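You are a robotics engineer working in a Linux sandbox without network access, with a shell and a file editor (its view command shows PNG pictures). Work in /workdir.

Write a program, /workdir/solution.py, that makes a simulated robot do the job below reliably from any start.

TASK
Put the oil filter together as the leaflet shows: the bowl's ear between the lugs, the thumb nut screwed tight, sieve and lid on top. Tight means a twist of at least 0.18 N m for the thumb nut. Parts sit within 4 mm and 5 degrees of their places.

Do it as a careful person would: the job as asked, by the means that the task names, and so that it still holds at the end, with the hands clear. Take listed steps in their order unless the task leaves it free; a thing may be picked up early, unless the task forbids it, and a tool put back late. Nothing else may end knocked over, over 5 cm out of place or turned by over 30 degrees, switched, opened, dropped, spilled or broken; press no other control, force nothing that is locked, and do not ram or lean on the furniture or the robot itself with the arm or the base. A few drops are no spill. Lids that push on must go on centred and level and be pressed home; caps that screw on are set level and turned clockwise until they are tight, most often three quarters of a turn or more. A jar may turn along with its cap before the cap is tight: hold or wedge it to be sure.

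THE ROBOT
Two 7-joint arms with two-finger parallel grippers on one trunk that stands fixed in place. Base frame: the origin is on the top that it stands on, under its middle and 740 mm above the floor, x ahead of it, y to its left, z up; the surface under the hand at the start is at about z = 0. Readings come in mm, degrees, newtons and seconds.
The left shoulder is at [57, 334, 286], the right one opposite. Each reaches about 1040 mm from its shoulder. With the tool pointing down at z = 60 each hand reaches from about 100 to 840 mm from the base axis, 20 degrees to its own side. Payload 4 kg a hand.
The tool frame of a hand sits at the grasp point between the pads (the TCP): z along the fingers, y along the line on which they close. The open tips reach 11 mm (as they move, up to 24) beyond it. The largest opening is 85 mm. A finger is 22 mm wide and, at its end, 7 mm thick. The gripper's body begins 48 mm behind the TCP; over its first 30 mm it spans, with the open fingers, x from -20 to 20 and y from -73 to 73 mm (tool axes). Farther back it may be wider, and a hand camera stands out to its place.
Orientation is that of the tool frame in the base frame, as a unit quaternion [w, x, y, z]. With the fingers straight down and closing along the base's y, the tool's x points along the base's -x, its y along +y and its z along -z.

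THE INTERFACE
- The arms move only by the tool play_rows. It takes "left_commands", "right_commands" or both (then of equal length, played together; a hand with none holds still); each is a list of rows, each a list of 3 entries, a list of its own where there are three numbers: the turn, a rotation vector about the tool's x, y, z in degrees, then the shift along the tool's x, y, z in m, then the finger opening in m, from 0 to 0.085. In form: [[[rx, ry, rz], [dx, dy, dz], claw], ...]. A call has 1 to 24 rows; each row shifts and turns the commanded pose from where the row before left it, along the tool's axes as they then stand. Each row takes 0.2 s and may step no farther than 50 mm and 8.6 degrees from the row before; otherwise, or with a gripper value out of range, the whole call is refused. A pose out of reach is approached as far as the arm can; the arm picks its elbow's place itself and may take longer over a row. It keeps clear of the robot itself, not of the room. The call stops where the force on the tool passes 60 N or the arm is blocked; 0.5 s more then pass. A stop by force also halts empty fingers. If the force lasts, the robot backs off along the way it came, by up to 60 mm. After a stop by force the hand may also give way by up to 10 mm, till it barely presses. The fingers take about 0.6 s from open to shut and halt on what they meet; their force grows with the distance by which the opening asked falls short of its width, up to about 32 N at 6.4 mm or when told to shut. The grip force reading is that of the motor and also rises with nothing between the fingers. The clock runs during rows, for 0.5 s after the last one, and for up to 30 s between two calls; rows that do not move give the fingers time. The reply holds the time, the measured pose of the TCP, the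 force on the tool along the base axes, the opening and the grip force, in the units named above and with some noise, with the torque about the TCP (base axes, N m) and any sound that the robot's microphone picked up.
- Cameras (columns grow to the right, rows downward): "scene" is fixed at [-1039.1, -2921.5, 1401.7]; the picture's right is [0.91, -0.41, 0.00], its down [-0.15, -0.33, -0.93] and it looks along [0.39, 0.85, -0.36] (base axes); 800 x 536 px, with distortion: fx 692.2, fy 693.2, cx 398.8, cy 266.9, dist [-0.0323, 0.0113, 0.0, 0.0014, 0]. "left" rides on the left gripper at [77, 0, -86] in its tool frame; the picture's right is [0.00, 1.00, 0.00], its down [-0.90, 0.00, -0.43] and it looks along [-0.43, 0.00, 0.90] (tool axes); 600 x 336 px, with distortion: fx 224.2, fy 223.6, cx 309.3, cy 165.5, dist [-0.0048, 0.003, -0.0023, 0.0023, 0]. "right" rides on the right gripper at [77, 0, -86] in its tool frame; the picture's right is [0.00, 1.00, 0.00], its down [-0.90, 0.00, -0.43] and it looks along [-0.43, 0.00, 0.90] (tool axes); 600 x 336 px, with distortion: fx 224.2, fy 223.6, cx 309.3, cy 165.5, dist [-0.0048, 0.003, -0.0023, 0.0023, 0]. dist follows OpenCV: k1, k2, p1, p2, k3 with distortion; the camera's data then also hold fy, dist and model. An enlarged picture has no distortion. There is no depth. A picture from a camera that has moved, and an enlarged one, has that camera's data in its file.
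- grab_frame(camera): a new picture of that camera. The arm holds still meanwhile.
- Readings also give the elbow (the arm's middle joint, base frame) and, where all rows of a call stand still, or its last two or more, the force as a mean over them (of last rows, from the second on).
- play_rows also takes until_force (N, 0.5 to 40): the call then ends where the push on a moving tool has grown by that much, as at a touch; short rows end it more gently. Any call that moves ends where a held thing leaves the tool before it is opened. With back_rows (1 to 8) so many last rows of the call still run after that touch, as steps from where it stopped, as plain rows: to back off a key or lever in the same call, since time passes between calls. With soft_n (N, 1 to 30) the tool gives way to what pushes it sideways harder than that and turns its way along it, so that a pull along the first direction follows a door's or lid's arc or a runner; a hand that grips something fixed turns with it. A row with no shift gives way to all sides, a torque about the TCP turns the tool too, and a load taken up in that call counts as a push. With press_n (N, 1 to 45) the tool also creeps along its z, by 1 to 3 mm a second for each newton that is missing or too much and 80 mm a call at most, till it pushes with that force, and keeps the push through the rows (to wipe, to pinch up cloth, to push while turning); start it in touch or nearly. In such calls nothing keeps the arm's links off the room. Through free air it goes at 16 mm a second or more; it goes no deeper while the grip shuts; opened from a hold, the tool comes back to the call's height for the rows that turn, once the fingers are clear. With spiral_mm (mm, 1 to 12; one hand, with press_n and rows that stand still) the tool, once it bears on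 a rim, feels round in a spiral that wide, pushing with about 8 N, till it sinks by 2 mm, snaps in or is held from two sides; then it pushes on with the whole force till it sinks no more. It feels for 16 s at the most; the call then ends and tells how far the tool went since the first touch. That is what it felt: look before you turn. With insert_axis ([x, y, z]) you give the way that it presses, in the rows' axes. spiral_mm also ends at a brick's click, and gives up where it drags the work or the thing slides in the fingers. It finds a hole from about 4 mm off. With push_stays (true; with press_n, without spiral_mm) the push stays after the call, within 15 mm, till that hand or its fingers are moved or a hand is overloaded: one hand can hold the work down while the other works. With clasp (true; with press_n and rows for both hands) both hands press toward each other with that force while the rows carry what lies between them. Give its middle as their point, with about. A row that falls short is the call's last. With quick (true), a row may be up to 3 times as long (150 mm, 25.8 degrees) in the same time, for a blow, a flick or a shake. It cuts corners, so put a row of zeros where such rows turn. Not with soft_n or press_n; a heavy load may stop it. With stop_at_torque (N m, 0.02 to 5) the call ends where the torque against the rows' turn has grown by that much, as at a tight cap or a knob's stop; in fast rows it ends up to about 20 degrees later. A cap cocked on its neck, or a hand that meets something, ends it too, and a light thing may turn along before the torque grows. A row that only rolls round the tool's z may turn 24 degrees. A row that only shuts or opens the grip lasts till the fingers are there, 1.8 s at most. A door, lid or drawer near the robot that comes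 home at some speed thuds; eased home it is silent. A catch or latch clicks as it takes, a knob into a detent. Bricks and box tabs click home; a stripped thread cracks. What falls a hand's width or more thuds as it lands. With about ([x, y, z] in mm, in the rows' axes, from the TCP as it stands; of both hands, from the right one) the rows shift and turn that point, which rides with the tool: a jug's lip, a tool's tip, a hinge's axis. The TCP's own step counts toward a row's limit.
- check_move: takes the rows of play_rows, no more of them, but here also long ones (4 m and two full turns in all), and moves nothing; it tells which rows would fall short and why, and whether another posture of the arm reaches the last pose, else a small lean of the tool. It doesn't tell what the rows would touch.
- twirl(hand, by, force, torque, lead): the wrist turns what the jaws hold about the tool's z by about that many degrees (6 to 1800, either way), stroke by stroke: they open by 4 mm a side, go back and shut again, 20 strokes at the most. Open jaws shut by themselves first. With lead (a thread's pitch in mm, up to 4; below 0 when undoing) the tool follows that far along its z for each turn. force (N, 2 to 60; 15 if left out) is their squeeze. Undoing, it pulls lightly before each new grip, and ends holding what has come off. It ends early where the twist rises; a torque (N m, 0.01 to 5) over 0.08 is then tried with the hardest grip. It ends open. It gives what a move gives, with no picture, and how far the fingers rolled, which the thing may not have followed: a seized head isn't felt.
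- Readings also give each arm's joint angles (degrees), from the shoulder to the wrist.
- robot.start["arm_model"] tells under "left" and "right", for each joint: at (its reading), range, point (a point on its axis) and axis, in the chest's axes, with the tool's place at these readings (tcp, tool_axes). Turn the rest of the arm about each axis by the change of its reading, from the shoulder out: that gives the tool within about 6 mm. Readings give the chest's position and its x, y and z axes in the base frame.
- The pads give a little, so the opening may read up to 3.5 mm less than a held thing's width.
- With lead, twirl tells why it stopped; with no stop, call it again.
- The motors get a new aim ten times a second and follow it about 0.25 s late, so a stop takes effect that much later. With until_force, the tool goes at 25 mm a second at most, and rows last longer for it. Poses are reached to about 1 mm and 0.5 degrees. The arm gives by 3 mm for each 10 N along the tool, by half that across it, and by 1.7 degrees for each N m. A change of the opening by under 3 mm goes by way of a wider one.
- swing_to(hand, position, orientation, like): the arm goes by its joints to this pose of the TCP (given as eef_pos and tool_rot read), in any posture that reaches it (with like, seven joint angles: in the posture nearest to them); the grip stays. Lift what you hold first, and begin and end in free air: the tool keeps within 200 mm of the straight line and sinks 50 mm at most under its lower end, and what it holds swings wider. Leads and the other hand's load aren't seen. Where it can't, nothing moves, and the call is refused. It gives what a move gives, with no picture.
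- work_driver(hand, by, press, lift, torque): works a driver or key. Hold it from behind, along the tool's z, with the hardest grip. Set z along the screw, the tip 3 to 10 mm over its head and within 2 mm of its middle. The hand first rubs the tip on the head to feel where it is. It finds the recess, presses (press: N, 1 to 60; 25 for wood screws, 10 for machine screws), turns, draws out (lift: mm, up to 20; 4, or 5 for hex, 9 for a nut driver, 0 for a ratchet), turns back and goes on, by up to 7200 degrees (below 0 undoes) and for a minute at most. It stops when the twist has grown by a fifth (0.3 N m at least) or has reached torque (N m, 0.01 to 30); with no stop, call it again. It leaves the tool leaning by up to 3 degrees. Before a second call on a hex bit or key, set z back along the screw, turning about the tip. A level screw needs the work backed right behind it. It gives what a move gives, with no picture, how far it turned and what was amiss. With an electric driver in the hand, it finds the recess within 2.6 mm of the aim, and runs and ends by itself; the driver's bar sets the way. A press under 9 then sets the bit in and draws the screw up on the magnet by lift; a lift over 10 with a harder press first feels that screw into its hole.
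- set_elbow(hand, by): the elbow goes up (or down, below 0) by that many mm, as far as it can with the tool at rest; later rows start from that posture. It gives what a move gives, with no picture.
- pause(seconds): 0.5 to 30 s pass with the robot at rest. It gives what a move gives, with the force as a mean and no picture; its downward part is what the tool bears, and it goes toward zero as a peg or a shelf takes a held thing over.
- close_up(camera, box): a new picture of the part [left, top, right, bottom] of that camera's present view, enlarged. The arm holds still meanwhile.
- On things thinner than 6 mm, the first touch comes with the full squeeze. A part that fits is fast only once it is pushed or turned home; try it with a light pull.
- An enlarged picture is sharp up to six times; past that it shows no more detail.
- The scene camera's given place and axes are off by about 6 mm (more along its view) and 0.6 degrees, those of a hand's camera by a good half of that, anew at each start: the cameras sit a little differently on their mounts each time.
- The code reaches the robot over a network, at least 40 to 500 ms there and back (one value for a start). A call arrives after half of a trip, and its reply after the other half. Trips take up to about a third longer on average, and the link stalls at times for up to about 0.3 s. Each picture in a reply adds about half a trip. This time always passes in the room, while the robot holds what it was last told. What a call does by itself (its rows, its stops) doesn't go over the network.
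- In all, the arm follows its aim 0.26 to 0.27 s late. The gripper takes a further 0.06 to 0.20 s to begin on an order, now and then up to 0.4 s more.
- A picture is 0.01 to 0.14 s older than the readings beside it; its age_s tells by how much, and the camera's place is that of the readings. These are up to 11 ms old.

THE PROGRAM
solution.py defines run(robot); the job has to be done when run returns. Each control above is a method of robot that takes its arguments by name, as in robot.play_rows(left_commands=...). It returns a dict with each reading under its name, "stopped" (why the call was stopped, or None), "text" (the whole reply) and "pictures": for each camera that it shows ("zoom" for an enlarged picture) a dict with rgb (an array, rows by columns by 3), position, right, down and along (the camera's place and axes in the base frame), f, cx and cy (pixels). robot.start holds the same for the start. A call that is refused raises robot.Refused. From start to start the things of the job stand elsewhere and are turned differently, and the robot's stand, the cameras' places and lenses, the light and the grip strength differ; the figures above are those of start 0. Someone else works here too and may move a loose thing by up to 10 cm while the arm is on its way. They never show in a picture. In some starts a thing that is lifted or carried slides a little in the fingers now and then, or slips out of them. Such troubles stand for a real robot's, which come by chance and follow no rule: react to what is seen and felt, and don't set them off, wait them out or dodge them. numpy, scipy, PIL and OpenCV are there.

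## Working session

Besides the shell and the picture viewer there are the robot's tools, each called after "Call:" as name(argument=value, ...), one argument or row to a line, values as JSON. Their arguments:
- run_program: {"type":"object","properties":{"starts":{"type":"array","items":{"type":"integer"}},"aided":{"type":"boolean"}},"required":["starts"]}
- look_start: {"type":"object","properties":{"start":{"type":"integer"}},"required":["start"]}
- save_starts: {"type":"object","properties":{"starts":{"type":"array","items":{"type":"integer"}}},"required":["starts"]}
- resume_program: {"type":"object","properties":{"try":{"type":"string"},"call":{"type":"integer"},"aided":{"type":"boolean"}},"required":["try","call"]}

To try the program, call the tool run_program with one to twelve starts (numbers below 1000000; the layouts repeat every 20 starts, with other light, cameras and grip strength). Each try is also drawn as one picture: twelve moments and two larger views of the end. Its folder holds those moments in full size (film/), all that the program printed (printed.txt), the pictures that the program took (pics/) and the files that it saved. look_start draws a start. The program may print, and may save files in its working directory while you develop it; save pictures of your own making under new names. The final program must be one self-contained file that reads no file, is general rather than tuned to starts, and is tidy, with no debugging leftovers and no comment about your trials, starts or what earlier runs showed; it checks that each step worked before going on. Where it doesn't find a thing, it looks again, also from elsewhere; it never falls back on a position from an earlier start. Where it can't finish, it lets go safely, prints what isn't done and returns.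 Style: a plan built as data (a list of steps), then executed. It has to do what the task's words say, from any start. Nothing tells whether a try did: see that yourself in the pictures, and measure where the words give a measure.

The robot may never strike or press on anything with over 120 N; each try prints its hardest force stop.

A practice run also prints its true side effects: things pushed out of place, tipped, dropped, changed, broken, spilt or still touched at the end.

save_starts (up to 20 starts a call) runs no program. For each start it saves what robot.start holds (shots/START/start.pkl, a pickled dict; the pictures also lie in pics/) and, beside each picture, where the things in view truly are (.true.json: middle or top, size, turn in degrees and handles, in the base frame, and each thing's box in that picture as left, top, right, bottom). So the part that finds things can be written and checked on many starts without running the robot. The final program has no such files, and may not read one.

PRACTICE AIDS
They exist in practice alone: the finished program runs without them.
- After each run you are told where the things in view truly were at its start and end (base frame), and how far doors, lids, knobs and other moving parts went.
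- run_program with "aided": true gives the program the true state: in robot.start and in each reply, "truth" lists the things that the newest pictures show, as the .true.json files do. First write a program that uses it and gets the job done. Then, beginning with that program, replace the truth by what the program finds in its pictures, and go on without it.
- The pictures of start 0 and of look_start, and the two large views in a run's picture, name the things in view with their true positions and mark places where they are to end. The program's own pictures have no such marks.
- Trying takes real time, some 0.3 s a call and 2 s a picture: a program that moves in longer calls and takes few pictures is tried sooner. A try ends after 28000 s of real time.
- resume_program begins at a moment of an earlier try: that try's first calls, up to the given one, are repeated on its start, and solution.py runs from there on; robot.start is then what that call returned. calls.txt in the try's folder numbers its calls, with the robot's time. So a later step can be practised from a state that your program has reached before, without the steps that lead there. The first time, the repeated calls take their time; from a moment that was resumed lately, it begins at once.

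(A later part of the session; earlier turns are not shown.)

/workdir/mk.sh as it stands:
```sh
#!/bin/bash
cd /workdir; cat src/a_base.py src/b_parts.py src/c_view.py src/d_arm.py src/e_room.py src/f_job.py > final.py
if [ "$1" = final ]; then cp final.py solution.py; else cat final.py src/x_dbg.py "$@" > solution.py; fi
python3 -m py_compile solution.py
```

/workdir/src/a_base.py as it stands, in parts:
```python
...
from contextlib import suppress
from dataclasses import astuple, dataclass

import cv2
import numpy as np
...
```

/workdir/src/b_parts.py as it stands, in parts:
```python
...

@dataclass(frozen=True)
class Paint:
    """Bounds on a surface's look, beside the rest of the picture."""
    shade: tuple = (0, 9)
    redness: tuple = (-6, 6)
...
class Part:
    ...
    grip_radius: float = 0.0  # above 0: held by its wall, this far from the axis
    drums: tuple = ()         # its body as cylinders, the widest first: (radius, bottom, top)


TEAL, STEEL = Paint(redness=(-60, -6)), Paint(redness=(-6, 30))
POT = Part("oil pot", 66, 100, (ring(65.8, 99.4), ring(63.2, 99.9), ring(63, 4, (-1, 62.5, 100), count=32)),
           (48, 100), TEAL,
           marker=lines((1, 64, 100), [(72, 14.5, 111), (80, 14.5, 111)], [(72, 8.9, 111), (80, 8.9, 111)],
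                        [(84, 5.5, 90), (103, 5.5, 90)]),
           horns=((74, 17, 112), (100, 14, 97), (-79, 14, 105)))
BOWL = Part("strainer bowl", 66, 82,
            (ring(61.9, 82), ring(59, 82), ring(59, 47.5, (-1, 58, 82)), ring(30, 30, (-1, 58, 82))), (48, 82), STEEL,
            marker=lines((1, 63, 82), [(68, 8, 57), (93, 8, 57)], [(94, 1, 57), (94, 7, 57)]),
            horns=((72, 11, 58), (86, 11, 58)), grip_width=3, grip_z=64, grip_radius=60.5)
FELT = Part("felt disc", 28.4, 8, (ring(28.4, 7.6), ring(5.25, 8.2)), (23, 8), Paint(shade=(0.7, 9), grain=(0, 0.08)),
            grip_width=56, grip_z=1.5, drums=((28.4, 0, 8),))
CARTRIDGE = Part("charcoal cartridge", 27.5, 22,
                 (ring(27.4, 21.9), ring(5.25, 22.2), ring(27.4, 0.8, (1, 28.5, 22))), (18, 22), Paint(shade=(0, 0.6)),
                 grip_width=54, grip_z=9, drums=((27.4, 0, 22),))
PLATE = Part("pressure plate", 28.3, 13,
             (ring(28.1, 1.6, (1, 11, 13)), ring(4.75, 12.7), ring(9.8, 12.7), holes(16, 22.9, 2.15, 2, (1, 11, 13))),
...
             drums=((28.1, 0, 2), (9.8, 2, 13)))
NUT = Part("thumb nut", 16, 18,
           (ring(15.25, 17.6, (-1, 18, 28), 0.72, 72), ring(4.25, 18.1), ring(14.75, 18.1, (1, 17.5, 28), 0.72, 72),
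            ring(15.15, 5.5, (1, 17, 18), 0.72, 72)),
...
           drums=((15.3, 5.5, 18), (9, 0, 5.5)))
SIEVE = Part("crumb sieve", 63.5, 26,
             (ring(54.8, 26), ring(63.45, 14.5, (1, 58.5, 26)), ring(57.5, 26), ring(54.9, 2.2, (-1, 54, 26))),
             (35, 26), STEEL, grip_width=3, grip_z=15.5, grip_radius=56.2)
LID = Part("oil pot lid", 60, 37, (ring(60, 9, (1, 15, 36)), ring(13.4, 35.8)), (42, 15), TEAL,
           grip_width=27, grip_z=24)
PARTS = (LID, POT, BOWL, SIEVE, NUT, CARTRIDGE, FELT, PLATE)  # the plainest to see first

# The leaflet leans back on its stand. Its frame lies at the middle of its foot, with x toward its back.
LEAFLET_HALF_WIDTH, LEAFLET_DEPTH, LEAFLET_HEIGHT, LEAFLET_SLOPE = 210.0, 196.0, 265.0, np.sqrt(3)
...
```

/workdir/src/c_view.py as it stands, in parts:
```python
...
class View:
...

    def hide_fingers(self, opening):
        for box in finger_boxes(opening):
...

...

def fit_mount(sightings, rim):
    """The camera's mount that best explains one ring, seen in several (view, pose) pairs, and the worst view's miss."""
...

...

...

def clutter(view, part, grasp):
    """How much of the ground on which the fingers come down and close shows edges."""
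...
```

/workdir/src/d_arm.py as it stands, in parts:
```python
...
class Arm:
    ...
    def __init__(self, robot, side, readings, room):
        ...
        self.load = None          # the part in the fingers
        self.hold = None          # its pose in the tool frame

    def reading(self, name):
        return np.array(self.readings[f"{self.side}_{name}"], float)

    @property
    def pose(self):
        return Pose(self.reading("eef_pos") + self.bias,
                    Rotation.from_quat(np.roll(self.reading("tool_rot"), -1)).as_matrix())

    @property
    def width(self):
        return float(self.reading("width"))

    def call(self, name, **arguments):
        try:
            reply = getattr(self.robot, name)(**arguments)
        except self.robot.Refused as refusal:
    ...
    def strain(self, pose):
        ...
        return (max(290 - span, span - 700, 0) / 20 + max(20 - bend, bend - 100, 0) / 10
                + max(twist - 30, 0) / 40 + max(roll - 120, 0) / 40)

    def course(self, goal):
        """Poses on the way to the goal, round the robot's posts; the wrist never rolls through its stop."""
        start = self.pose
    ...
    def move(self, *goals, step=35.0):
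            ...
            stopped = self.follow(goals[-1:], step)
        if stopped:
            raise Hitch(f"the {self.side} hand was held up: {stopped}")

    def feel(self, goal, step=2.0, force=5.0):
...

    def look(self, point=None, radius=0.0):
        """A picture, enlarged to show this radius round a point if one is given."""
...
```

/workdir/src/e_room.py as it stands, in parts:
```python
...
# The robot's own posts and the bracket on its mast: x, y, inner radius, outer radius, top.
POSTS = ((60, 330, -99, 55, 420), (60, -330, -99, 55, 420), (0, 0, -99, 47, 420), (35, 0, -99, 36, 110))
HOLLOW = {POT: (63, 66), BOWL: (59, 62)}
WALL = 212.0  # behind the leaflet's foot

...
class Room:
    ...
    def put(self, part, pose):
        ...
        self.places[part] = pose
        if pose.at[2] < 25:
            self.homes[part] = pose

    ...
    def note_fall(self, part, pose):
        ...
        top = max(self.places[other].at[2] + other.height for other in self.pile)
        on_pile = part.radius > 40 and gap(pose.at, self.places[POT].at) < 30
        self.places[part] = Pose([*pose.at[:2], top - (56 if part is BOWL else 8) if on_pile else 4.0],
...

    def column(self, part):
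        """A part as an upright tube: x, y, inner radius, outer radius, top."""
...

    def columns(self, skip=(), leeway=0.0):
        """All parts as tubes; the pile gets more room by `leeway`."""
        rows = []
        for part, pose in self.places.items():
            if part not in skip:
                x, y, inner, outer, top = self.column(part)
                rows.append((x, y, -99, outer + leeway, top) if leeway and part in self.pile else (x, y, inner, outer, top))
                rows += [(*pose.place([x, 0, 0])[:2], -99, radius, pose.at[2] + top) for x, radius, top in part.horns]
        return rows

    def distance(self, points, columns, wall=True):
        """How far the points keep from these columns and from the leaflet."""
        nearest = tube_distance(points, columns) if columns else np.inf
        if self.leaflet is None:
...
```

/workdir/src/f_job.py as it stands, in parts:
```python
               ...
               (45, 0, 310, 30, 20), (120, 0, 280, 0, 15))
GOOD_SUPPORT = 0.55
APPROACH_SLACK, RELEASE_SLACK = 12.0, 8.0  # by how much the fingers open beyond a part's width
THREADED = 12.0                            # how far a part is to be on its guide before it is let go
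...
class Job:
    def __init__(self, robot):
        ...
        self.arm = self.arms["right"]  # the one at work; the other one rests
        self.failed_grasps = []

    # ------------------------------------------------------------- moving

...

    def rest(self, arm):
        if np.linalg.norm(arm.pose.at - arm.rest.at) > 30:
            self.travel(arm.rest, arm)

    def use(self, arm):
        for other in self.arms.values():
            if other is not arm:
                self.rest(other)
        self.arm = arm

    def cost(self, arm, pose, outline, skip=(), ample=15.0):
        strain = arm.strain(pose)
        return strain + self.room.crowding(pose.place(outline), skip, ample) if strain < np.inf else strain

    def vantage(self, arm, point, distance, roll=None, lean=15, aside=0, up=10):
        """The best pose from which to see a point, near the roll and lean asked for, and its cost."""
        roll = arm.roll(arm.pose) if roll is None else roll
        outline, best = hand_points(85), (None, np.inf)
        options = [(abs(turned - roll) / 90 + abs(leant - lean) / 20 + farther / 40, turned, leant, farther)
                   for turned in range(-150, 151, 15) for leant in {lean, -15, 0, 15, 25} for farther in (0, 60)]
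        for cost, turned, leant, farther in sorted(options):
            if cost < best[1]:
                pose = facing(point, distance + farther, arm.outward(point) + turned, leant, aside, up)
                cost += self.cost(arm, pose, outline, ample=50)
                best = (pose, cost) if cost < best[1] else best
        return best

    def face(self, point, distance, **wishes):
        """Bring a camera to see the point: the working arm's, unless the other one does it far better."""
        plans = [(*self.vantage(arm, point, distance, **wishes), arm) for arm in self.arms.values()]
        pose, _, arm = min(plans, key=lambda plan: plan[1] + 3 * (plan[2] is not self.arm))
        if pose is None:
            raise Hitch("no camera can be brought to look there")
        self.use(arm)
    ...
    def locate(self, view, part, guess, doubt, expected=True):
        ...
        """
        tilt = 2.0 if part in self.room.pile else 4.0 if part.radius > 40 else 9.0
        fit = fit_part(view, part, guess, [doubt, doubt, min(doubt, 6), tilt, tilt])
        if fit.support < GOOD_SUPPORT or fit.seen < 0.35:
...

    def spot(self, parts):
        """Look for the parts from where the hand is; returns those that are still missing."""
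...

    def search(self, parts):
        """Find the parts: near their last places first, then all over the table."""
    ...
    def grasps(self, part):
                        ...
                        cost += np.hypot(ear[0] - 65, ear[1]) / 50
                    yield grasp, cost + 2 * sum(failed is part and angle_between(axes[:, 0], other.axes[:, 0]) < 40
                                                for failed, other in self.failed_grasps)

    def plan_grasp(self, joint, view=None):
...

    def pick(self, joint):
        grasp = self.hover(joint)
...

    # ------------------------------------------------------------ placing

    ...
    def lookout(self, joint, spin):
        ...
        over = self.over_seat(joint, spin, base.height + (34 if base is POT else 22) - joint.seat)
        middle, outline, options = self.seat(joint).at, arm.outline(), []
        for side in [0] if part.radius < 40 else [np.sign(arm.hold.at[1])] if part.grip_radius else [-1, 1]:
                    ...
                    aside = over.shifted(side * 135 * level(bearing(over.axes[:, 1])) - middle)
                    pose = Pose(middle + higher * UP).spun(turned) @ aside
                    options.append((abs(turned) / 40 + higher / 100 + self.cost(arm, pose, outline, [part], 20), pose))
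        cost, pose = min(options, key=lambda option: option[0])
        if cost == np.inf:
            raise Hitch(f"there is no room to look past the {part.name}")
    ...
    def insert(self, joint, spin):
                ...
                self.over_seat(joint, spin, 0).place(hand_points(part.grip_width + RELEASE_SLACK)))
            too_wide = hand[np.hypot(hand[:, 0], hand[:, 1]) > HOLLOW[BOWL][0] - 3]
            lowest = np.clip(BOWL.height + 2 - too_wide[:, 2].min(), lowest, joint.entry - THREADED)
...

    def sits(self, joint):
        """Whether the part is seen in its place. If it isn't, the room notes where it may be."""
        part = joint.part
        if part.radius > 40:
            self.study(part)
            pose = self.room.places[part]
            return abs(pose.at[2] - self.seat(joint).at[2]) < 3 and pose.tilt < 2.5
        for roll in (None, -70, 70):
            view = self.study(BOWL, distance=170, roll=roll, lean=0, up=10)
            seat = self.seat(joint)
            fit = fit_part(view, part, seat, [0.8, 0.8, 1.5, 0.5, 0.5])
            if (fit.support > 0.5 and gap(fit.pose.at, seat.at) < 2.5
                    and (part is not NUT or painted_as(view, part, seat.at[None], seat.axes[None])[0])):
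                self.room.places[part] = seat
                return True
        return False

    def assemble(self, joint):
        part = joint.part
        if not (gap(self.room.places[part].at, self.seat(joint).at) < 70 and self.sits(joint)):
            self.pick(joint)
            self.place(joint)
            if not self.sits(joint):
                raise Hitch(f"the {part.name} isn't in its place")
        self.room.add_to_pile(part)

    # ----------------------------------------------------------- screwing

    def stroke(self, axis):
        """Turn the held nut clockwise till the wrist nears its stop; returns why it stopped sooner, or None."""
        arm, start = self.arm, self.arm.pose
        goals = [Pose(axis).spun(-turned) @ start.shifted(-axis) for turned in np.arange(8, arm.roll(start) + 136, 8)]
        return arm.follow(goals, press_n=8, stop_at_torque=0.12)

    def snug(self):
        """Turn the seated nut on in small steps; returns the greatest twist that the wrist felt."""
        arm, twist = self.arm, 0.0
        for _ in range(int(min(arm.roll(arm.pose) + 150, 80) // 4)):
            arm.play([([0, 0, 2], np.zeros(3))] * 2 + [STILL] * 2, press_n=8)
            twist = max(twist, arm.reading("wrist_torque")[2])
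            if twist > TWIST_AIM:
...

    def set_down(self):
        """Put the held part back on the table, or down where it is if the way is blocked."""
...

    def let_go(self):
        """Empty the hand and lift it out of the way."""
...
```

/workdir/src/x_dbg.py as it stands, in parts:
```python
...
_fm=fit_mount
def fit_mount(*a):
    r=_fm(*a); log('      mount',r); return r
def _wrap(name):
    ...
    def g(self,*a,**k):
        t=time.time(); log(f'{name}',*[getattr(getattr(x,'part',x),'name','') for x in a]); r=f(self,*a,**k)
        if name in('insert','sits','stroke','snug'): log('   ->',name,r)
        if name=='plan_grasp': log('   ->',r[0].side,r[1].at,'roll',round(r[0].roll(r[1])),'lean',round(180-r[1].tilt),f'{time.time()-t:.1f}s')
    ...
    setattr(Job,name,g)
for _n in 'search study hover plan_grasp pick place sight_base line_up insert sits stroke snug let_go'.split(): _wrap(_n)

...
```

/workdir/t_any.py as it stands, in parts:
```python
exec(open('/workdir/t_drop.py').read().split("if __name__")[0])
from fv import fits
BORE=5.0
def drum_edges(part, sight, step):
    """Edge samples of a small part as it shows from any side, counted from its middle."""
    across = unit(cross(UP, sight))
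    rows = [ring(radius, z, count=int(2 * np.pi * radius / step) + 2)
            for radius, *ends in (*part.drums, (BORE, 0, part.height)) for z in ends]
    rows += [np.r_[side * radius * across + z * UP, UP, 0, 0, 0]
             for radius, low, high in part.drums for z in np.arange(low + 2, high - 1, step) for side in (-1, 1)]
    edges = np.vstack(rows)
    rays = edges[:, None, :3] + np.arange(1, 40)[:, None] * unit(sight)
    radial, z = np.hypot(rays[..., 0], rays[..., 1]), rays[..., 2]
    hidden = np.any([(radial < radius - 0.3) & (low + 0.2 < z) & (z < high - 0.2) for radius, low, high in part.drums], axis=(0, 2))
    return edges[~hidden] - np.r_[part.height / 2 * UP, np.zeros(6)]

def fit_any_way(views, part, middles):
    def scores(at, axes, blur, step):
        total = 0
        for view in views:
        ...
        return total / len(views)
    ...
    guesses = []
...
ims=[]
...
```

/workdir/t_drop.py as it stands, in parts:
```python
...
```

```bash
cd /workdir && cp -r src src_bak1 && python3 - <<'E'
from sub import *
# ---- parts
sub('b_parts.py','''    drums: tuple = ()         # its body as cylinders, the widest first: (radius, bottom, top)
''','''    tubes: tuple = ()         # the room it takes up, if not solid: (inner radius, outer radius, top)
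    drums: tuple = ()         # a small part's body, the widest piece first: (radius, bottom, top)
    busy: tuple = (0, 1)      # how densely edges lie on its face, in contrast to the part below it
''')
between('b_parts.py','TEAL, STEEL =','PARTS = (LID','''TEAL, STEEL = Paint(redness=(-60, -6)), Paint(redness=(-6, 30))
SOLID = -99.0  # as an inner radius
POT = Part("oil pot", 66, 100, (ring(65.8, 99.4), ring(63.2, 99.9), ring(63, 4, (-1, 62.5, 100), count=32)),
           (48, 100), TEAL,
           marker=lines((1, 64, 100), [(72, 14.5, 111), (80, 14.5, 111)], [(72, 8.9, 111), (80, 8.9, 111)],
                        [(84, 5.5, 90), (103, 5.5, 90)]),
           horns=((74, 17, 112), (100, 14, 97), (-79, 14, 105)), tubes=((63, 66, 100),))
BOWL = Part("strainer bowl", 66, 82,
            (ring(61.9, 82), ring(59, 82), ring(59, 47.5, (-1, 58, 82)), ring(30, 30, (-1, 58, 82))), (48, 82), STEEL,
            marker=lines((1, 63, 82), [(68, 8, 57), (93, 8, 57)], [(94, 1, 57), (94, 7, 57)]),
            horns=((72, 11, 58), (86, 11, 58)), grip_width=3, grip_z=64, grip_radius=60.5,
            tubes=((59, 62, 82), (52, 62, 45), (45, 62, 41), (38, 62, 37), (30, 62, 32), (SOLID, 4, 60)))
FELT = Part("felt disc", 28.4, 8, (ring(28.4, 7.6), ring(5.25, 8.2)), (23, 8), Paint(shade=(0.7, 9), grain=(0, 0.08)),
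            grip_width=56, grip_z=1.5, drums=((28.4, 0, 8),), busy=(0, 0.19))
CARTRIDGE = Part("charcoal cartridge", 27.5, 22,
                 (ring(27.4, 21.9), ring(5.25, 22.2), ring(27.4, 0.8, (1, 28.5, 22))), (18, 22), Paint(shade=(0, 0.6)),
                 grip_width=54, grip_z=9, drums=((27.4, 0, 22),), busy=(0, 0.07))
PLATE = Part("pressure plate", 28.3, 13,
             (ring(28.1, 1.6, (1, 11, 13)), ring(4.75, 12.7), ring(9.8, 12.7), holes(16, 22.9, 2.15, 2, (1, 11, 13))),
             (23, 2), Paint(shade=(0.35, 9), grain=(0.02, 9)), period=22.5, grip_width=20, grip_z=3.5,
             drums=((28.1, 0, 2), (9.8, 2, 13)), busy=(0.14, 1))
NUT = Part("thumb nut", 16, 18,
           (ring(15.25, 17.6, (-1, 18, 28), 0.72, 72), ring(4.25, 18.1), ring(14.75, 18.1, (1, 17.5, 28), 0.72, 72),
            ring(15.15, 5.5, (1, 17, 18), 0.72, 72)),
           (10, 18), Paint(redness=(14, 99)), period=30, grip_width=31, grip_z=4,
           drums=((15.3, 5.5, 18), (9, 0, 5.5)), busy=(0, 0.12))
SIEVE = Part("crumb sieve", 63.5, 26,
             (ring(54.8, 26), ring(63.45, 14.5, (1, 58.5, 26)), ring(57.5, 26), ring(54.9, 2.2, (-1, 54, 26))),
             (35, 26), STEEL, grip_width=3, grip_z=15.5, grip_radius=56.2)
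LID = Part("oil pot lid", 60, 37, (ring(60, 9, (1, 15, 36)), ring(13.4, 35.8)), (42, 15), TEAL,
           grip_width=27, grip_z=24, tubes=((SOLID, 60, 16), (SOLID, 14, 37)))
''')
sub('b_parts.py','''

@dataclass(frozen=True)
class Paint:''','''

def drum_edges(part, sight, step):
    """Edge samples of a small part, counted from its middle, as they show toward any direction."""
    across = unit(cross(UP, sight))
    rows = [ring(radius, z, count=int(2 * np.pi * radius / step) + 2)
            for radius, *ends in (*part.drums, (5.0, 0, part.height)) for z in ends]
    rows += [np.r_[side * radius * across + z * UP, UP, 0, 0, 0]
             for radius, low, high in part.drums for z in np.arange(low + 2, high - 1, step) for side in (-1, 1)]
    edges = np.vstack(rows)
    rays = edges[:, None, :3] + np.arange(1, 40)[:, None] * unit(sight)
    radial, z = np.hypot(rays[..., 0], rays[..., 1]), rays[..., 2]
    inside = [(radial < radius - 0.3) & (low + 0.2 < z) & (z < high - 0.2) for radius, low, high in part.drums]
    return edges[~np.any(inside, axis=(0, 2))] - np.r_[part.height / 2 * UP, np.zeros(6)]


@dataclass(frozen=True)
class Paint:''')
# ---- vision
sub('c_view.py','''    def hide_fingers(self, opening):''','''    def hide_edges(self, part, pose):
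        """Mask the rings of a part, and leave what lies between them."""
        for edge in part.edges[:3] if part.drums else part.edges:
            line = np.round(self.project(pose.place(edge[:, :3]))).astype(np.int32)
            cv2.polylines(self.free, [line], True, 0, int(2 * self.scale(pose.at)) + 2)
        self.layers = {}

    def hide_fingers(self, opening):''')
sub('c_view.py','''def fit_mount(sightings, rim):''','''def fit_any_way(views, part, middles):
    """The pose of a small part that lies any way up with its middle near one of these points, or None."""
    def scores(at, axes, blur, step):
        product, middle = 1.0, at.mean(0)
        for view in views:
            edges = drum_edges(part, (view.camera.at - middle) @ axes[0], step)
            pixels = max(round(blur * view.scale(middle) * 2) / 2, 0.5)
            found = np.maximum(edge_scores(view, edges, at, axes, pixels) * (pixels + 0.5), 0)
            product *= (found + 0.03) * np.sqrt(len(edges) * step / part.radius)
        return product ** (1 / len(views))

    guesses, fits, random = [], [], np.random.default_rng(0)
    for tilt in np.arange(7.5, 180 if len(part.drums) > 1 else 90, 15):
        for heading in np.linspace(0, 360, int(24 * np.sin(np.radians(tilt))) + 1, endpoint=False):
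            axes = turn(tilt * level(heading))
            found = scores(middles, axes[None], 2.0, part.radius / 2.5)
            guesses.append((found.max(), Pose(middles[np.argmax(found)], axes)))
    for _, pose in sorted(guesses, key=lambda guess: -guess[0])[:16]:
        for blur in (2.0, 1.5, 1.2, 1.0, 0.8, 0.6, 0.5, 0.4, 0.3, 0.3):
            steps = random.normal(size=(150, 6)) * blur * [0.7, 0.7, 1.2, *[60 / part.radius] * 3]
            steps[0] = 0
            at, axes = pose.at + steps[:, :3], Rotation.from_rotvec(steps[:, 3:], degrees=True).as_matrix() @ pose.axes
            found = scores(at, axes, blur, 2.5)
            pose = Pose(at[np.argmax(found)], axes[np.argmax(found)])
        fits.append((found.max(), pose))
    score, pose = max(fits, key=lambda fit: fit[0])
    return pose @ Pose(-part.height / 2 * UP) if score > 0.6 else None


def fit_mount(sightings, rim):''')
between('c_view.py','def clutter(view, part, grasp):',None,'''def edge_density(view, points):
    pixels = view.project(points)
    return np.where(view.sees(pixels), np.linalg.norm(view.read(view.sharp, pixels), axis=1), 0.03).mean()


def clutter(view, part, grasp):
    """How much of the ground on which the fingers come down and close shows edges."""
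    half = part.grip_width / 2
    zone = np.mgrid[-12:12.1:1, half + 3:half + 16:1, :1].reshape(3, -1).T
    return edge_density(view, grasp.place(np.vstack([zone, -zone]) + (tip_reach(part.grip_width) + part.grip_z) * UP))


def shows_face(view, part, pose):
    """Whether the picture shows a small part's face at this pose, rather than the part below it."""
    face = np.vstack([ring(share * part.radius, part.face[1], count=60)[:, :3] for share in np.linspace(0.4, 0.85, 14)])
    return part.busy[0] <= edge_density(view, pose.place(face)) <= part.busy[1]


''')
# ---- arm
sub('d_arm.py','''        self.hold = None          # its pose in the tool frame
''','''        self.hold = None          # its pose in the tool frame
        self.balked_at = []       # poses that it failed to reach
''')
sub('d_arm.py','''                + max(twist - 30, 0) / 40 + max(roll - 120, 0) / 40)
''','''                + max(twist - 30, 0) / 40 + max(roll - 120, 0) / 40
                + sum(2 + 2 * (angle_between(pose.axes[:, 0], other.axes[:, 0]) < 40)
                      for other in self.balked_at if np.linalg.norm(pose.at - other.at) < 110))
''')
sub('d_arm.py','''        if stopped:
            raise Hitch(f"the {self.side} hand was held up''','''        if stopped:
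            self.balked_at.append(goals[-1])
            raise Hitch(f"the {self.side} hand was held up''')
sub('d_arm.py','''    def look(self, point=None''','''    @property
    def wound_up(self):
        """Whether the joints that turn the links about themselves have drifted toward their stops."""
        return np.any(np.abs(self.reading("joint angles")[[0, 2, 4]]) > [110, 90, 90])

    def unwind(self):
        """Take the plainest posture for the pose at rest."""
        easy = [-self.sign * self.outward(self.rest.at), 1, 0, 94, 0, 87, -self.sign * self.roll(self.rest)]
        self.call("swing_to", hand=self.side, position=self.rest.at.tolist(), like=np.round(easy, 1).tolist(),
                  orientation=np.roll(Rotation.from_matrix(self.rest.axes).as_quat(), 1).tolist())

    def look(self, point=None''')
# ---- room
sub('e_room.py','''POSTS = ((60, 330, -99, 55, 420), (60, -330, -99, 55, 420), (0, 0, -99, 47, 420), (35, 0, -99, 36, 110))
HOLLOW = {POT: (63, 66), BOWL: (59, 62)}
''','''POSTS = ((60, 330, SOLID, 55, 420), (60, -330, SOLID, 55, 420), (0, 0, SOLID, 47, 420), (35, 0, SOLID, 36, 110))
''')
sub('e_room.py','''        if pose.at[2] < 25:
            self.homes''','''        if pose.at[2] < 14 and pose.tilt < 15:
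            self.homes''')
sub('e_room.py','''gap(pose.at, self.places[POT].at) < 30''','''gap(pose.at, self.places[POT].at) < 90''')
between('e_room.py','    def column(self, part):','    def distance(','''    def columns(self, skip=(), leeway=0.0):
        """All parts as upright tubes (x, y, inner radius, outer radius, top); the pile gets more room by `leeway`."""
        rows = []
        for part, pose in self.places.items():
            if part not in skip:
                bottom = pose.at[2] + part.radius * np.sin(np.radians(pose.tilt))
                for inner, outer, top in part.tubes or [(SOLID, part.radius, part.height)]:
                    span = (SOLID, outer + leeway) if leeway and part in self.pile else (inner, outer)
                    rows.append((*pose.at[:2], *span, bottom + top))
                rows += [(*pose.place([x, 0, 0])[:2], SOLID, radius, pose.at[2] + top) for x, radius, top in part.horns]
        return rows

''')
# ---- job
sub('f_job.py','''GOOD_SUPPORT = 0.55
''','''# Where the middle of a fallen part may be: in the bowl, and on the table round a guess.
IN_BOWL = np.array([point for point in np.mgrid[-44:45:4, -44:45:4, 35:71:5].reshape(3, -1).T
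                    if np.hypot(*point[:2]) < 46], float)
NEARBY = np.mgrid[-21:22:3.5, -21:22:3.5, 0:41:5].reshape(3, -1).T
GOOD_SUPPORT = 0.55
''')
sub('f_job.py','''        self.failed_grasps = []
''','''        self.failed_grasps = []
        self.disturbed = set()         # parts that the fingers have been at, and that may lie any way up
''')
between('f_job.py','    def rest(self, arm):','    def face(','''    def rest(self, arm):
        if np.linalg.norm(arm.pose.at - arm.rest.at) > 30:
            self.travel(arm.rest, arm)
        if arm.wound_up:
            arm.unwind()

    def use(self, arm):
        for other in self.arms.values():
            if other is not arm or other.wound_up:
                self.rest(other)
        self.arm = arm

    def cost(self, arm, pose, outline, skip=(), ample=15.0):
        strain = arm.strain(pose)
        return strain + self.room.crowding(pose.place(outline), skip, ample) if strain < np.inf else strain

    def cheapest(self, arm, options, outline, skip=(), ample=15.0):
        """The best of (pose, cost) options once strain and crowding are added; (None, inf) if none will do."""
        best = (None, np.inf)
        for pose, cost in sorted(options, key=lambda option: option[1]):
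            if cost < best[1]:
                best = min(best, (pose, cost + self.cost(arm, pose, outline, skip, ample)), key=lambda plan: plan[1])
        return best

    def vantage(self, arm, point, distance, roll=None, lean=15, aside=0, up=10):
        """The best pose from which to see a point, near the roll and lean asked for, and its cost."""
        roll = arm.roll(arm.pose) if roll is None else roll
        options = [(facing(point, distance + farther, arm.outward(point) + turned, leant, aside, up),
                    abs(turned - roll) / 90 + abs(leant - lean) / 20 + farther / 40)
                   for turned in range(-150, 151, 15) for leant in {lean, -15, 0, 15, 25} for farther in (0, 60)]
        return self.cheapest(arm, options, hand_points(85), ample=50)

''')
sub('f_job.py','''        tilt = 2.0 if part in self.room.pile else 4.0 if part.radius > 40 else 9.0
''','''        tilt = 2.0 if part in self.room.pile else 9.0 if part.drums or part in self.disturbed else 4.0
''')
between('f_job.py','    def spot(self, parts):','    def search(','''    def examine(self, part, middles):
        """The pose of a small part that may lie any way up near one of these points, or None."""
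        point, views = middles.mean(0), []
        for roll in (-120, -40, 40, 120):
            self.face(point, 225, roll=roll, lean=0)
            view = self.arm.look(point, 62)
            if gap(point, self.room.places[BOWL].at) < 10:
                for other in self.room.pile:
                    view.hide_edges(other, self.room.places[other])
            else:
                self.room.mask(view, skip=[part, LID])
            if view.sees(view.project(middles)).mean() > 0.6:
                views.append(view)
            if len(views) == 3:
                break
        return fit_any_way(views, part, middles) if len(views) > 1 else None

    def confirm(self, part, guess, score):
        """The part's pose if a closer look bears the guess out, else None."""
        if part.drums and part in self.disturbed:
            return self.examine(part, guess.at + NEARBY) if score > 0.12 else None
        return self.locate(self.view_of(part, guess), part, guess, 6, expected=False) if score > 0.25 else None

    def spot(self, parts):
        """Look for the parts from where the hand is; returns those that are still missing."""
        view, missing = self.arm.look(), []
        self.room.leaflet = self.room.leaflet or fit_leaflet(view)
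        aloft = {part: pose.at[2] for part, pose in self.room.places.items()
                 if part in parts and pose.at[2] > 25 and not part.drums}
        self.room.mask(view, skip=[*parts, *(self.room.pile if aloft else ()), *([LID] if self.disturbed else ())])
        for part in parts:
            heights = {aloft[part]} if part in self.room.pile[1:] else {aloft.get(part, 4.0), 4.0}
            guesses = [guess for height in heights for guess in likely_places(view, part, height)]
            for guess, score in sorted(guesses, key=lambda guess: -guess[1]):
                pose = self.confirm(part, guess, score)
                if pose:
                    self.room.put(part, pose)
                    view.hide_part(part, pose)
                    break
            else:
                missing.append(part)
        return missing

''')
between('f_job.py','    def pick(self, joint):','    # ------------------------------------------------------------ placing','''    def take(self, part, grasp, width):
        """Come down on the part with the fingers ajar, close them on this width and lift it a little."""
        arm = self.arm
        self.disturbed.add(part)
        self.failed_grasps.append((part, grasp))
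        if arm.feel(grasp):
            if arm.pose.at[2] - grasp.at[2] > 4:
                raise Hitch(f"the fingers met something beside the {part.name}")
            arm.move(arm.pose.raised(2.5 + tip_reach(width) - tip_reach(arm.opening)))
        arm.grip(0)
        if not -min(4, width / 2) < arm.width - width < 4:
            raise Hitch(f"the fingers missed the {part.name}")
        self.failed_grasps.pop()
        arm.load, arm.hold = part, arm.pose.inverse() @ self.room.places[part]
        arm.move(arm.pose.raised(20), step=10)

    def pick(self, joint):
        grasp, part = self.hover(joint), joint.part
        self.arm.grip(part.grip_width + APPROACH_SLACK)
        self.arm.move(grasp.raised(part.height - part.grip_z + 10))
        self.take(part, grasp, part.grip_width)
        self.check_hold()

''')
sub('f_job.py','''                    yield grasp, cost + 2 * sum(failed is part and angle_between(axes[:, 0], other.axes[:, 0]) < 40
                                                for failed, other in self.failed_grasps)
''','''                    yield grasp, cost + 2 * self.failures(part, grasp)

    def failures(self, part, grasp):
        """How often a grasp like this one has failed."""
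        return sum(failed is part and angle_between(grasp.axes[:, 0], other.axes[:, 0]) < 40
                   for failed, other in self.failed_grasps)
''')
sub('f_job.py','''        middle, outline, options = self.seat(joint).at, arm.outline(), []''','''        middle, options = self.seat(joint).at, []''')
sub('f_job.py','''                    pose = Pose(middle + higher * UP).spun(turned) @ aside
                    options.append((abs(turned) / 40 + higher / 100 + self.cost(arm, pose, outline, [part], 20), pose))
        cost, pose = min(options, key=lambda option: option[0])
        if cost == np.inf:''','''                    options.append((Pose(middle + higher * UP).spun(turned) @ aside, abs(turned) / 40 + higher / 100))
        pose, _ = self.cheapest(arm, options, arm.outline(), [part], ample=20)
        if pose is None:''')
sub('f_job.py','HOLLOW[BOWL][0] - 3','BOWL.tubes[0][0] - 3')
between('f_job.py','    def sits(self, joint):','    # ----------------------------------------------------------- screwing','''    def sits(self, joint):
        """Whether the part is seen in its place."""
        part = joint.part
        if part.drums:
            return any(shows_face(self.study(BOWL, distance=170, roll=roll, lean=0), part, self.seat(joint))
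                       for roll in (None, -70, 70))
        self.study(part)
        pose, seat = self.room.places[part], self.seat(joint)
        return (abs(pose.at[2] - seat.at[2]) < 3 and pose.tilt < 2.5
                and (part.marker is None or abs(wrap(pose.spin - seat.spin)) < 8))

    def assemble(self, joint):
        part = joint.part
        if not (part in self.disturbed and self.recover(joint)):
            self.pick(joint)
            self.place(joint)
            if not self.sits(joint):
                raise Hitch(f"the {part.name} isn't in its place")
        self.disturbed.discard(part)
        self.room.add_to_pile(part)

    # ------------------------------------------------------ after a mishap

    def rim_grasps(self, part):
        """The ways of taking a small part by its rim, however it lies; those that help to right it cost less."""
        pose, (radius, low, high) = self.room.places[part], part.drums[0]
        outline = hand_points(2 * radius)
        ground = min(pose.place(ring(reach, z)[:, :3])[:, 2].min() for reach, *ends in part.drums for z in ends)
        for angle in range(0, 360, 15):
            across = align(UP, pose.axis) @ level(bearing(pose.axis) + angle)
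            for lean in range(-60, 61, 10) if abs(across[2]) < 0.2 else ():
                axes = align(level(bearing(across)), across) @ hanging(bearing(across) + 90, lean)
                nearest = pose.place([0, 0, (low + high) / 2]) - (high - low) / 2 * abs(pose.axis @ axes[:, 2]) * axes[:, 2]
                for depth, shift in product((2.5, 5, 10), (0, -4, 4, -8, 8)):
                    grasp = Pose(nearest + axes @ [shift, 0, depth - tip_reach(2 * radius)], axes)
                    if grasp.place(outline)[:, 2].min() > ground + 1:
                        yield grasp, (angle_between(-grasp.axis, pose.axis) / 20 + 8 / depth + abs(shift) / 8
                                      + 10 * abs(across[2]) + 2 * self.failures(part, grasp))

    def set_upright(self, part):
        """Take a small part that lies askew or in the bowl, and put it on the table as upright as can be."""
        width, options = 2 * part.drums[0][0], list(self.rim_grasps(part))
        outline = np.vstack([hand_points(width), hand_points(width + RELEASE_SLACK)])
        plans = [(*self.cheapest(arm, options, outline, [part], ample=6), arm) for arm in self.arms.values()]
        grasp, _, arm = min(plans, key=lambda plan: plan[1] + (plan[2] is not self.arm))
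        if grasp is None:
            raise Hitch(f"no hand can get at the {part.name} as it lies")
        self.use(arm)
        arm.grip(width + RELEASE_SLACK)
        self.travel(grasp.raised(part.radius + 15))
        self.take(part, grasp, width)
        self.let_go()

    def recover(self, joint):
        """Find a part after a hitch; returns whether it is in its place. If not, it is left fit to be picked."""
        part = joint.part
        for _ in range(4):
            pose, near = None, gap(self.room.places[part].at, self.seat(joint).at) < 110
            if not part.drums:
                return near and self.sits(joint)
            if near:
                self.study(BOWL)
                pose = self.examine(part, self.room.places[BOWL].place(IN_BOWL))
                if np.linalg.norm(pose.at - self.seat(joint).at) < 4.5 if pose else self.sits(joint):
                    self.room.put(part, self.seat(joint))
                    return True
            if pose:
                self.room.put(part, pose)
            else:
                self.search([part])
            if self.room.places[part].at[2] < 30 and self.room.places[part].tilt < 15:
                self.disturbed.discard(part)
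                return False
            self.set_upright(part)
        raise Hitch(f"the {part.name} won't stand upright")

''')
between('f_job.py','    def set_down(self):','    def let_go(self):','''    def ways_down(self):
        """Tool poses that stand the held part on a free place of the table; the more upright, the less they cost."""
        arm, outline = self.arm, self.arm.outline()
        outline_margin = 12 * (outline[:, 2] < -30)  # only the part or the fingers may come near the table
        for home, lean, roll in product([arm.load, *self.room.pile[1:]], range(-70, 71, 10), range(-150, 151, 30)):
            spot = self.room.homes[home].at
            turned = Pose([0, 0, 0], hanging(arm.outward(spot) + roll, lean))
            part, heights = turned @ arm.hold, turned.place(outline)[:, 2] - outline_margin
            fall = heights[outline[:, 2] > 0].min() - heights.min()
            yield (turned.shifted(spot - [*part.at[:2], heights.min()]),
                   part.tilt / 10 + abs(lean) / 40 + fall / 3 + abs(roll - arm.roll(arm.pose)) / 200
                   + gap(spot, arm.pose.at) / 300)

    def set_down(self):
        """Put the held part on the table, or down where it is if the way is blocked."""
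        arm, part = self.arm, self.arm.load
        pose, _ = self.cheapest(arm, self.ways_down(), arm.outline(), [part], ample=30)
        if pose:
            with suppress(Hitch):
                self.travel(pose.raised(15))
        if arm.load:
            arm.feel(arm.pose.raised(-arm.pose.place(arm.outline())[:, 2].min() - 3), step=3)
            self.room.places[part] = arm.pose @ arm.hold

''')
sub('a_base.py','from dataclasses import astuple, dataclass\n','from dataclasses import astuple, dataclass\nfrom itertools import product\n')
sub('c_view.py','''        product, middle = 1.0, at.mean(0)''','''        joint_score, middle = 1.0, at.mean(0)''')
sub('c_view.py','''            product *= (found''','''            joint_score *= (found''')
sub('c_view.py','''        return product ** (1''','''        return joint_score ** (1''')
sub('x_dbg.py',"stroke snug let_go'.split()","stroke snug let_go recover examine set_upright set_down'.split()")
sub('x_dbg.py',"if name in('insert','sits','stroke','snug')","if name in('insert','sits','stroke','snug','recover')")
E
cat >> src/x_dbg.py <<'E'
_fa=fit_any_way
def fit_any_way(views,part,middles):
    t0=time.time(); p=_fa(views,part,middles); t=_T.get(part.name)
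    log('      anyfit',part.name,len(views),None if not p else f'{p.place([0,0,part.height/2]).round(1)} tilt {p.tilt:.0f}','true',t and (t['centre'],t['tilt']),f'{time.time()-t0:.0f}s'); return p
E
./mk.sh; cat > t_any2.py <<'E'
exec(open('/workdir/t_drop.py').read().split("if __name__")[0])
src=open('/workdir/src/c_view.py').read(); exec(src[src.index('def fit_any_way'):src.index('def fit_mount')].replace("return pose @ Pose(-part.height / 2 * UP) if score > 0.6 else None","return score,pose"))
import fv
IN_BOWL = np.array([point for point in np.mgrid[-44:45:4, -44:45:4, 35:71:5].reshape(3, -1).T if np.hypot(*point[:2]) < 46], float)
NEG=len(sys.argv)>1
for s,n in D:
    run=f'023_start{s}'; F=fv.fits(run); b=[f for f in F if f[1]==BOWL.name][-1]; bowl=Pose(b[6],b[7])
    ns=sorted(int(os.path.basename(f)[1:4]) for f in glob.glob(f'runs/{run}/p[0-9]*.pkl'))[-3:]
    views=[V(f'{run}/p{k:03d}') for k in ns]
    name=[l for l in open(f'runs/{run}/log.txt') if 'DROP' in l][0]; part=[p for p in PARTS if p.name in name][0]
    t=[t for t in views[-1].p['truth'] if t['name']==part.name][0]
    bs=fit_part(views[0],BOWL,bowl,[6,6,6,2,2]).support
    pile=[(POT,-44),(BOWL,0),(FELT,4),(CARTRIDGE,12),(PLATE,34),(NUT,0)]; pile=pile[:[p for p,_ in pile].index(part)]
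    for v in views:
        for p,z in pile: v.hide_edges(p,bowl.raised(z))
        if NEG: v.hide(np.array(t['centre'])+ (part.radius+1)*np.array([unit(x) for x in np.random.default_rng(0).normal(size=(300,3))]))
    t0=time.time(); sc,pose=fit_any_way(views,part,bowl.place(IN_BOWL))
    print(s,part.name[:8],f'bowl {bs:.2f} sees {views[0].sees(views[0].project(bowl.place(IN_BOWL))).mean():.2f} score {sc:.2f} err',(pose.at-t['centre']).round(1),f'tilt {pose.tilt:.0f} true {t["tilt"]} {time.time()-t0:.1f}s',flush=True)
E
OMP_NUM_THREADS=1 python3 t_any2.py neg > /tmp/neg.txt & OMP_NUM_THREADS=1 python3 t_any2.py; wait; cut -c1-90 /tmp/neg.txt
```

```text
70 charcoal bowl 0.76 sees 0.77 score 0.87 err [ 0.5 -0.7  0.9] tilt 78 true 100 15.7s
101 felt dis bowl 0.78 sees 0.85 score 1.48 err [ 0.4 -0.1 -1.2] tilt 36 true 36 14.1s
102 pressure bowl 0.76 sees 0.74 score 1.55 err [0.6 0.4 2.2] tilt 23 true 23 30.6s
103 felt dis bowl 0.75 sees 0.85 score 1.44 err [ 0.1  0.4 -0.6] tilt 45 true 45 14.7s
104 charcoal bowl 0.73 sees 0.79 score 0.70 err [ 0.4 -0.2 -1.7] tilt 76 true 107 14.6s
105 charcoal bowl 0.77 sees 0.79 score 1.03 err [ 0.8 -0.4  0.2] tilt 58 true 59 15.7s
106 thumb nu bowl 0.82 sees 0.71 score 1.03 err [ 0.8 -0.3  0.2] tilt 148 true 149 35.5s
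107 felt dis bowl 0.73 sees 0.86 score 1.80 err [1.1 0.5 0.1] tilt 21 true 22 15.3s
108 pressure bowl 0.75 sees 0.73 score 1.42 err [-0.6 -0.2  1. ] tilt 30 true 30 39.5s
109 charcoal bowl 0.72 sees 0.78 score 0.90 err [ 1.1 -0.4  0.3] tilt 61 true 61 20.6s
111 pressure bowl 0.70 sees 0.73 score 0.74 err [ -2.    2.6 -18.7] tilt 158 true 0 33.5s
112 pressure bowl 0.80 sees 0.74 score 0.91 err [0.1 1.2 0. ] tilt 64 true 63 34.3s
70 charcoal bowl 0.76 sees 0.50 score 0.40 err [-55.1  -5.9  -5.7] tilt 67 true 100 14.3s
101 felt dis bowl 0.78 sees 0.51 score 0.31 err [10.8 -7.8 -7.9] tilt 40 true 36 14.5s
102 pressure bowl 0.76 sees 0.50 score 0.38 err [ 16.5  42.3 -21.4] tilt 86 true 23 29.3s
103 felt dis bowl 0.75 sees 0.57 score 0.46 err [  5.1  24.9 -20.9] tilt 37 true 45 15.0s
104 charcoal bowl 0.73 sees 0.51 score 0.37 err [30.2 37.1  3.9] tilt 88 true 107 15.2s
105 charcoal bowl 0.77 sees 0.51 score 0.43 err [-57.2   7.6  -5.4] tilt 67 true 59 15.3s
106 thumb nu bowl 0.82 sees 0.64 score 0.56 err [28.5 34.7 -9.2] tilt 93 true 149 32.8s
107 felt dis bowl 0.73 sees 0.57 score 0.39 err [  9.2  23.6 -33.8] tilt 34 true 22 14.4s
108 pressure bowl 0.75 sees 0.48 score 0.38 err [ 36.7  14.  -30.6] tilt 90 true 30 38.7s
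109 charcoal bowl 0.72 sees 0.50 score 0.34 err [-62.7  -8.4  -3. ] tilt 67 true 61 20.8s
111 pressure bowl 0.70 sees 0.69 score 0.34 err [ 29.4  56.1 -61.6] tilt 92 true 0 34.9s
112 pressure bowl 0.80 sees 0.56 score 0.33 err [ 26.6  43.9 -23.3] tilt 94 true 63 35.5s
```

```bash
cd /workdir && ls && wc -l src/*.py && cat mk.sh && cat src/y_drop.py
```

```text
__pycache__
dev.py
e1.py
e10.py
e2.py
e3.py
e4.py
e5.py
e6.py
e7.py
e8.py
e9.py
final.py
fv.py
geo.py
held.py
lg.sh
lib0.py
lib1.py
mk.sh
mont.py
mounts.pkl
pics
pv.py
runs
shots
solution.py
src
src_bak1
start0
sub.py
t_a.py
t_any.py
t_any2.py
t_b.py
t_bias.py
t_c.py
t_cal.py
t_col.py
t_d.py
t_drop.py
t_e.py
t_f.py
t_fit.py
t_g.py
t_lf.py
t_lf2.py
t_m.py
t_m1.py
t_n2.py
t_nut.py
t_nutins.py
t_p.py
t_rz.py
t_rz2.py
t_rz3.py
t_sits.py
t_step.py
tab.py
v
  111 src/a_base.py
  114 src/b_parts.py
  360 src/c_view.py
  212 src/d_arm.py
  107 src/e_room.py
  664 src/f_job.py
   65 src/x_dbg.py
   22 src/y_drop.py
 1655 total
#!/bin/bash
cd /workdir; cat src/a_base.py src/b_parts.py src/c_view.py src/d_arm.py src/e_room.py src/f_job.py > final.py
if [ "$1" = final ]; then cp final.py solution.py; else cat final.py src/x_dbg.py "$@" > solution.py; fi
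python3 -m py_compile solution.py

# practice only: let go of one small part over the bowl, photograph it, and end
class _End(Exception): pass
_sb=Job.sight_base; _D={}
def sight_base(self,joint,spin):
    if not _D:
        rng=np.random.default_rng(int(abs(self.arm.lens['f'])*1000)+int(self.arm.lens['rgb'].sum())%1000)
        _D.update(part=[FELT,CARTRIDGE,PLATE,NUT][rng.integers(4)],d=rng.uniform(6,58))
    if joint.part is not _D['part']: return _sb(self,joint,spin)
    arm=self.arm; goal=self.lookout(joint,spin); back=unit((arm.pose.at-goal.at)*[1,1,0])
    self.travel(goal.shifted(back*_D['d'])); arm.release(joint.part.grip_width+6); arm.grip(85)
    for roll in (0,-100,100):
        b=self.room.places[BOWL]
        self.face(b.place([0,0,82]),200,roll=roll,lean=0,up=10); self.view_of(BOWL,b,margin=-15)
    t=_T.get(joint.part.name); 
    print('DROP',joint.part.name,round(_D['d']),'pic',_N[0],t and (np.array(t['centre'])-true_pose(_T[BOWL.name]).at).round(),t and t['tilt'])
    raise _End
Job.sight_base=sight_base
_run=run
def run(robot):
    try: _run(robot)
    except _End: pass
```

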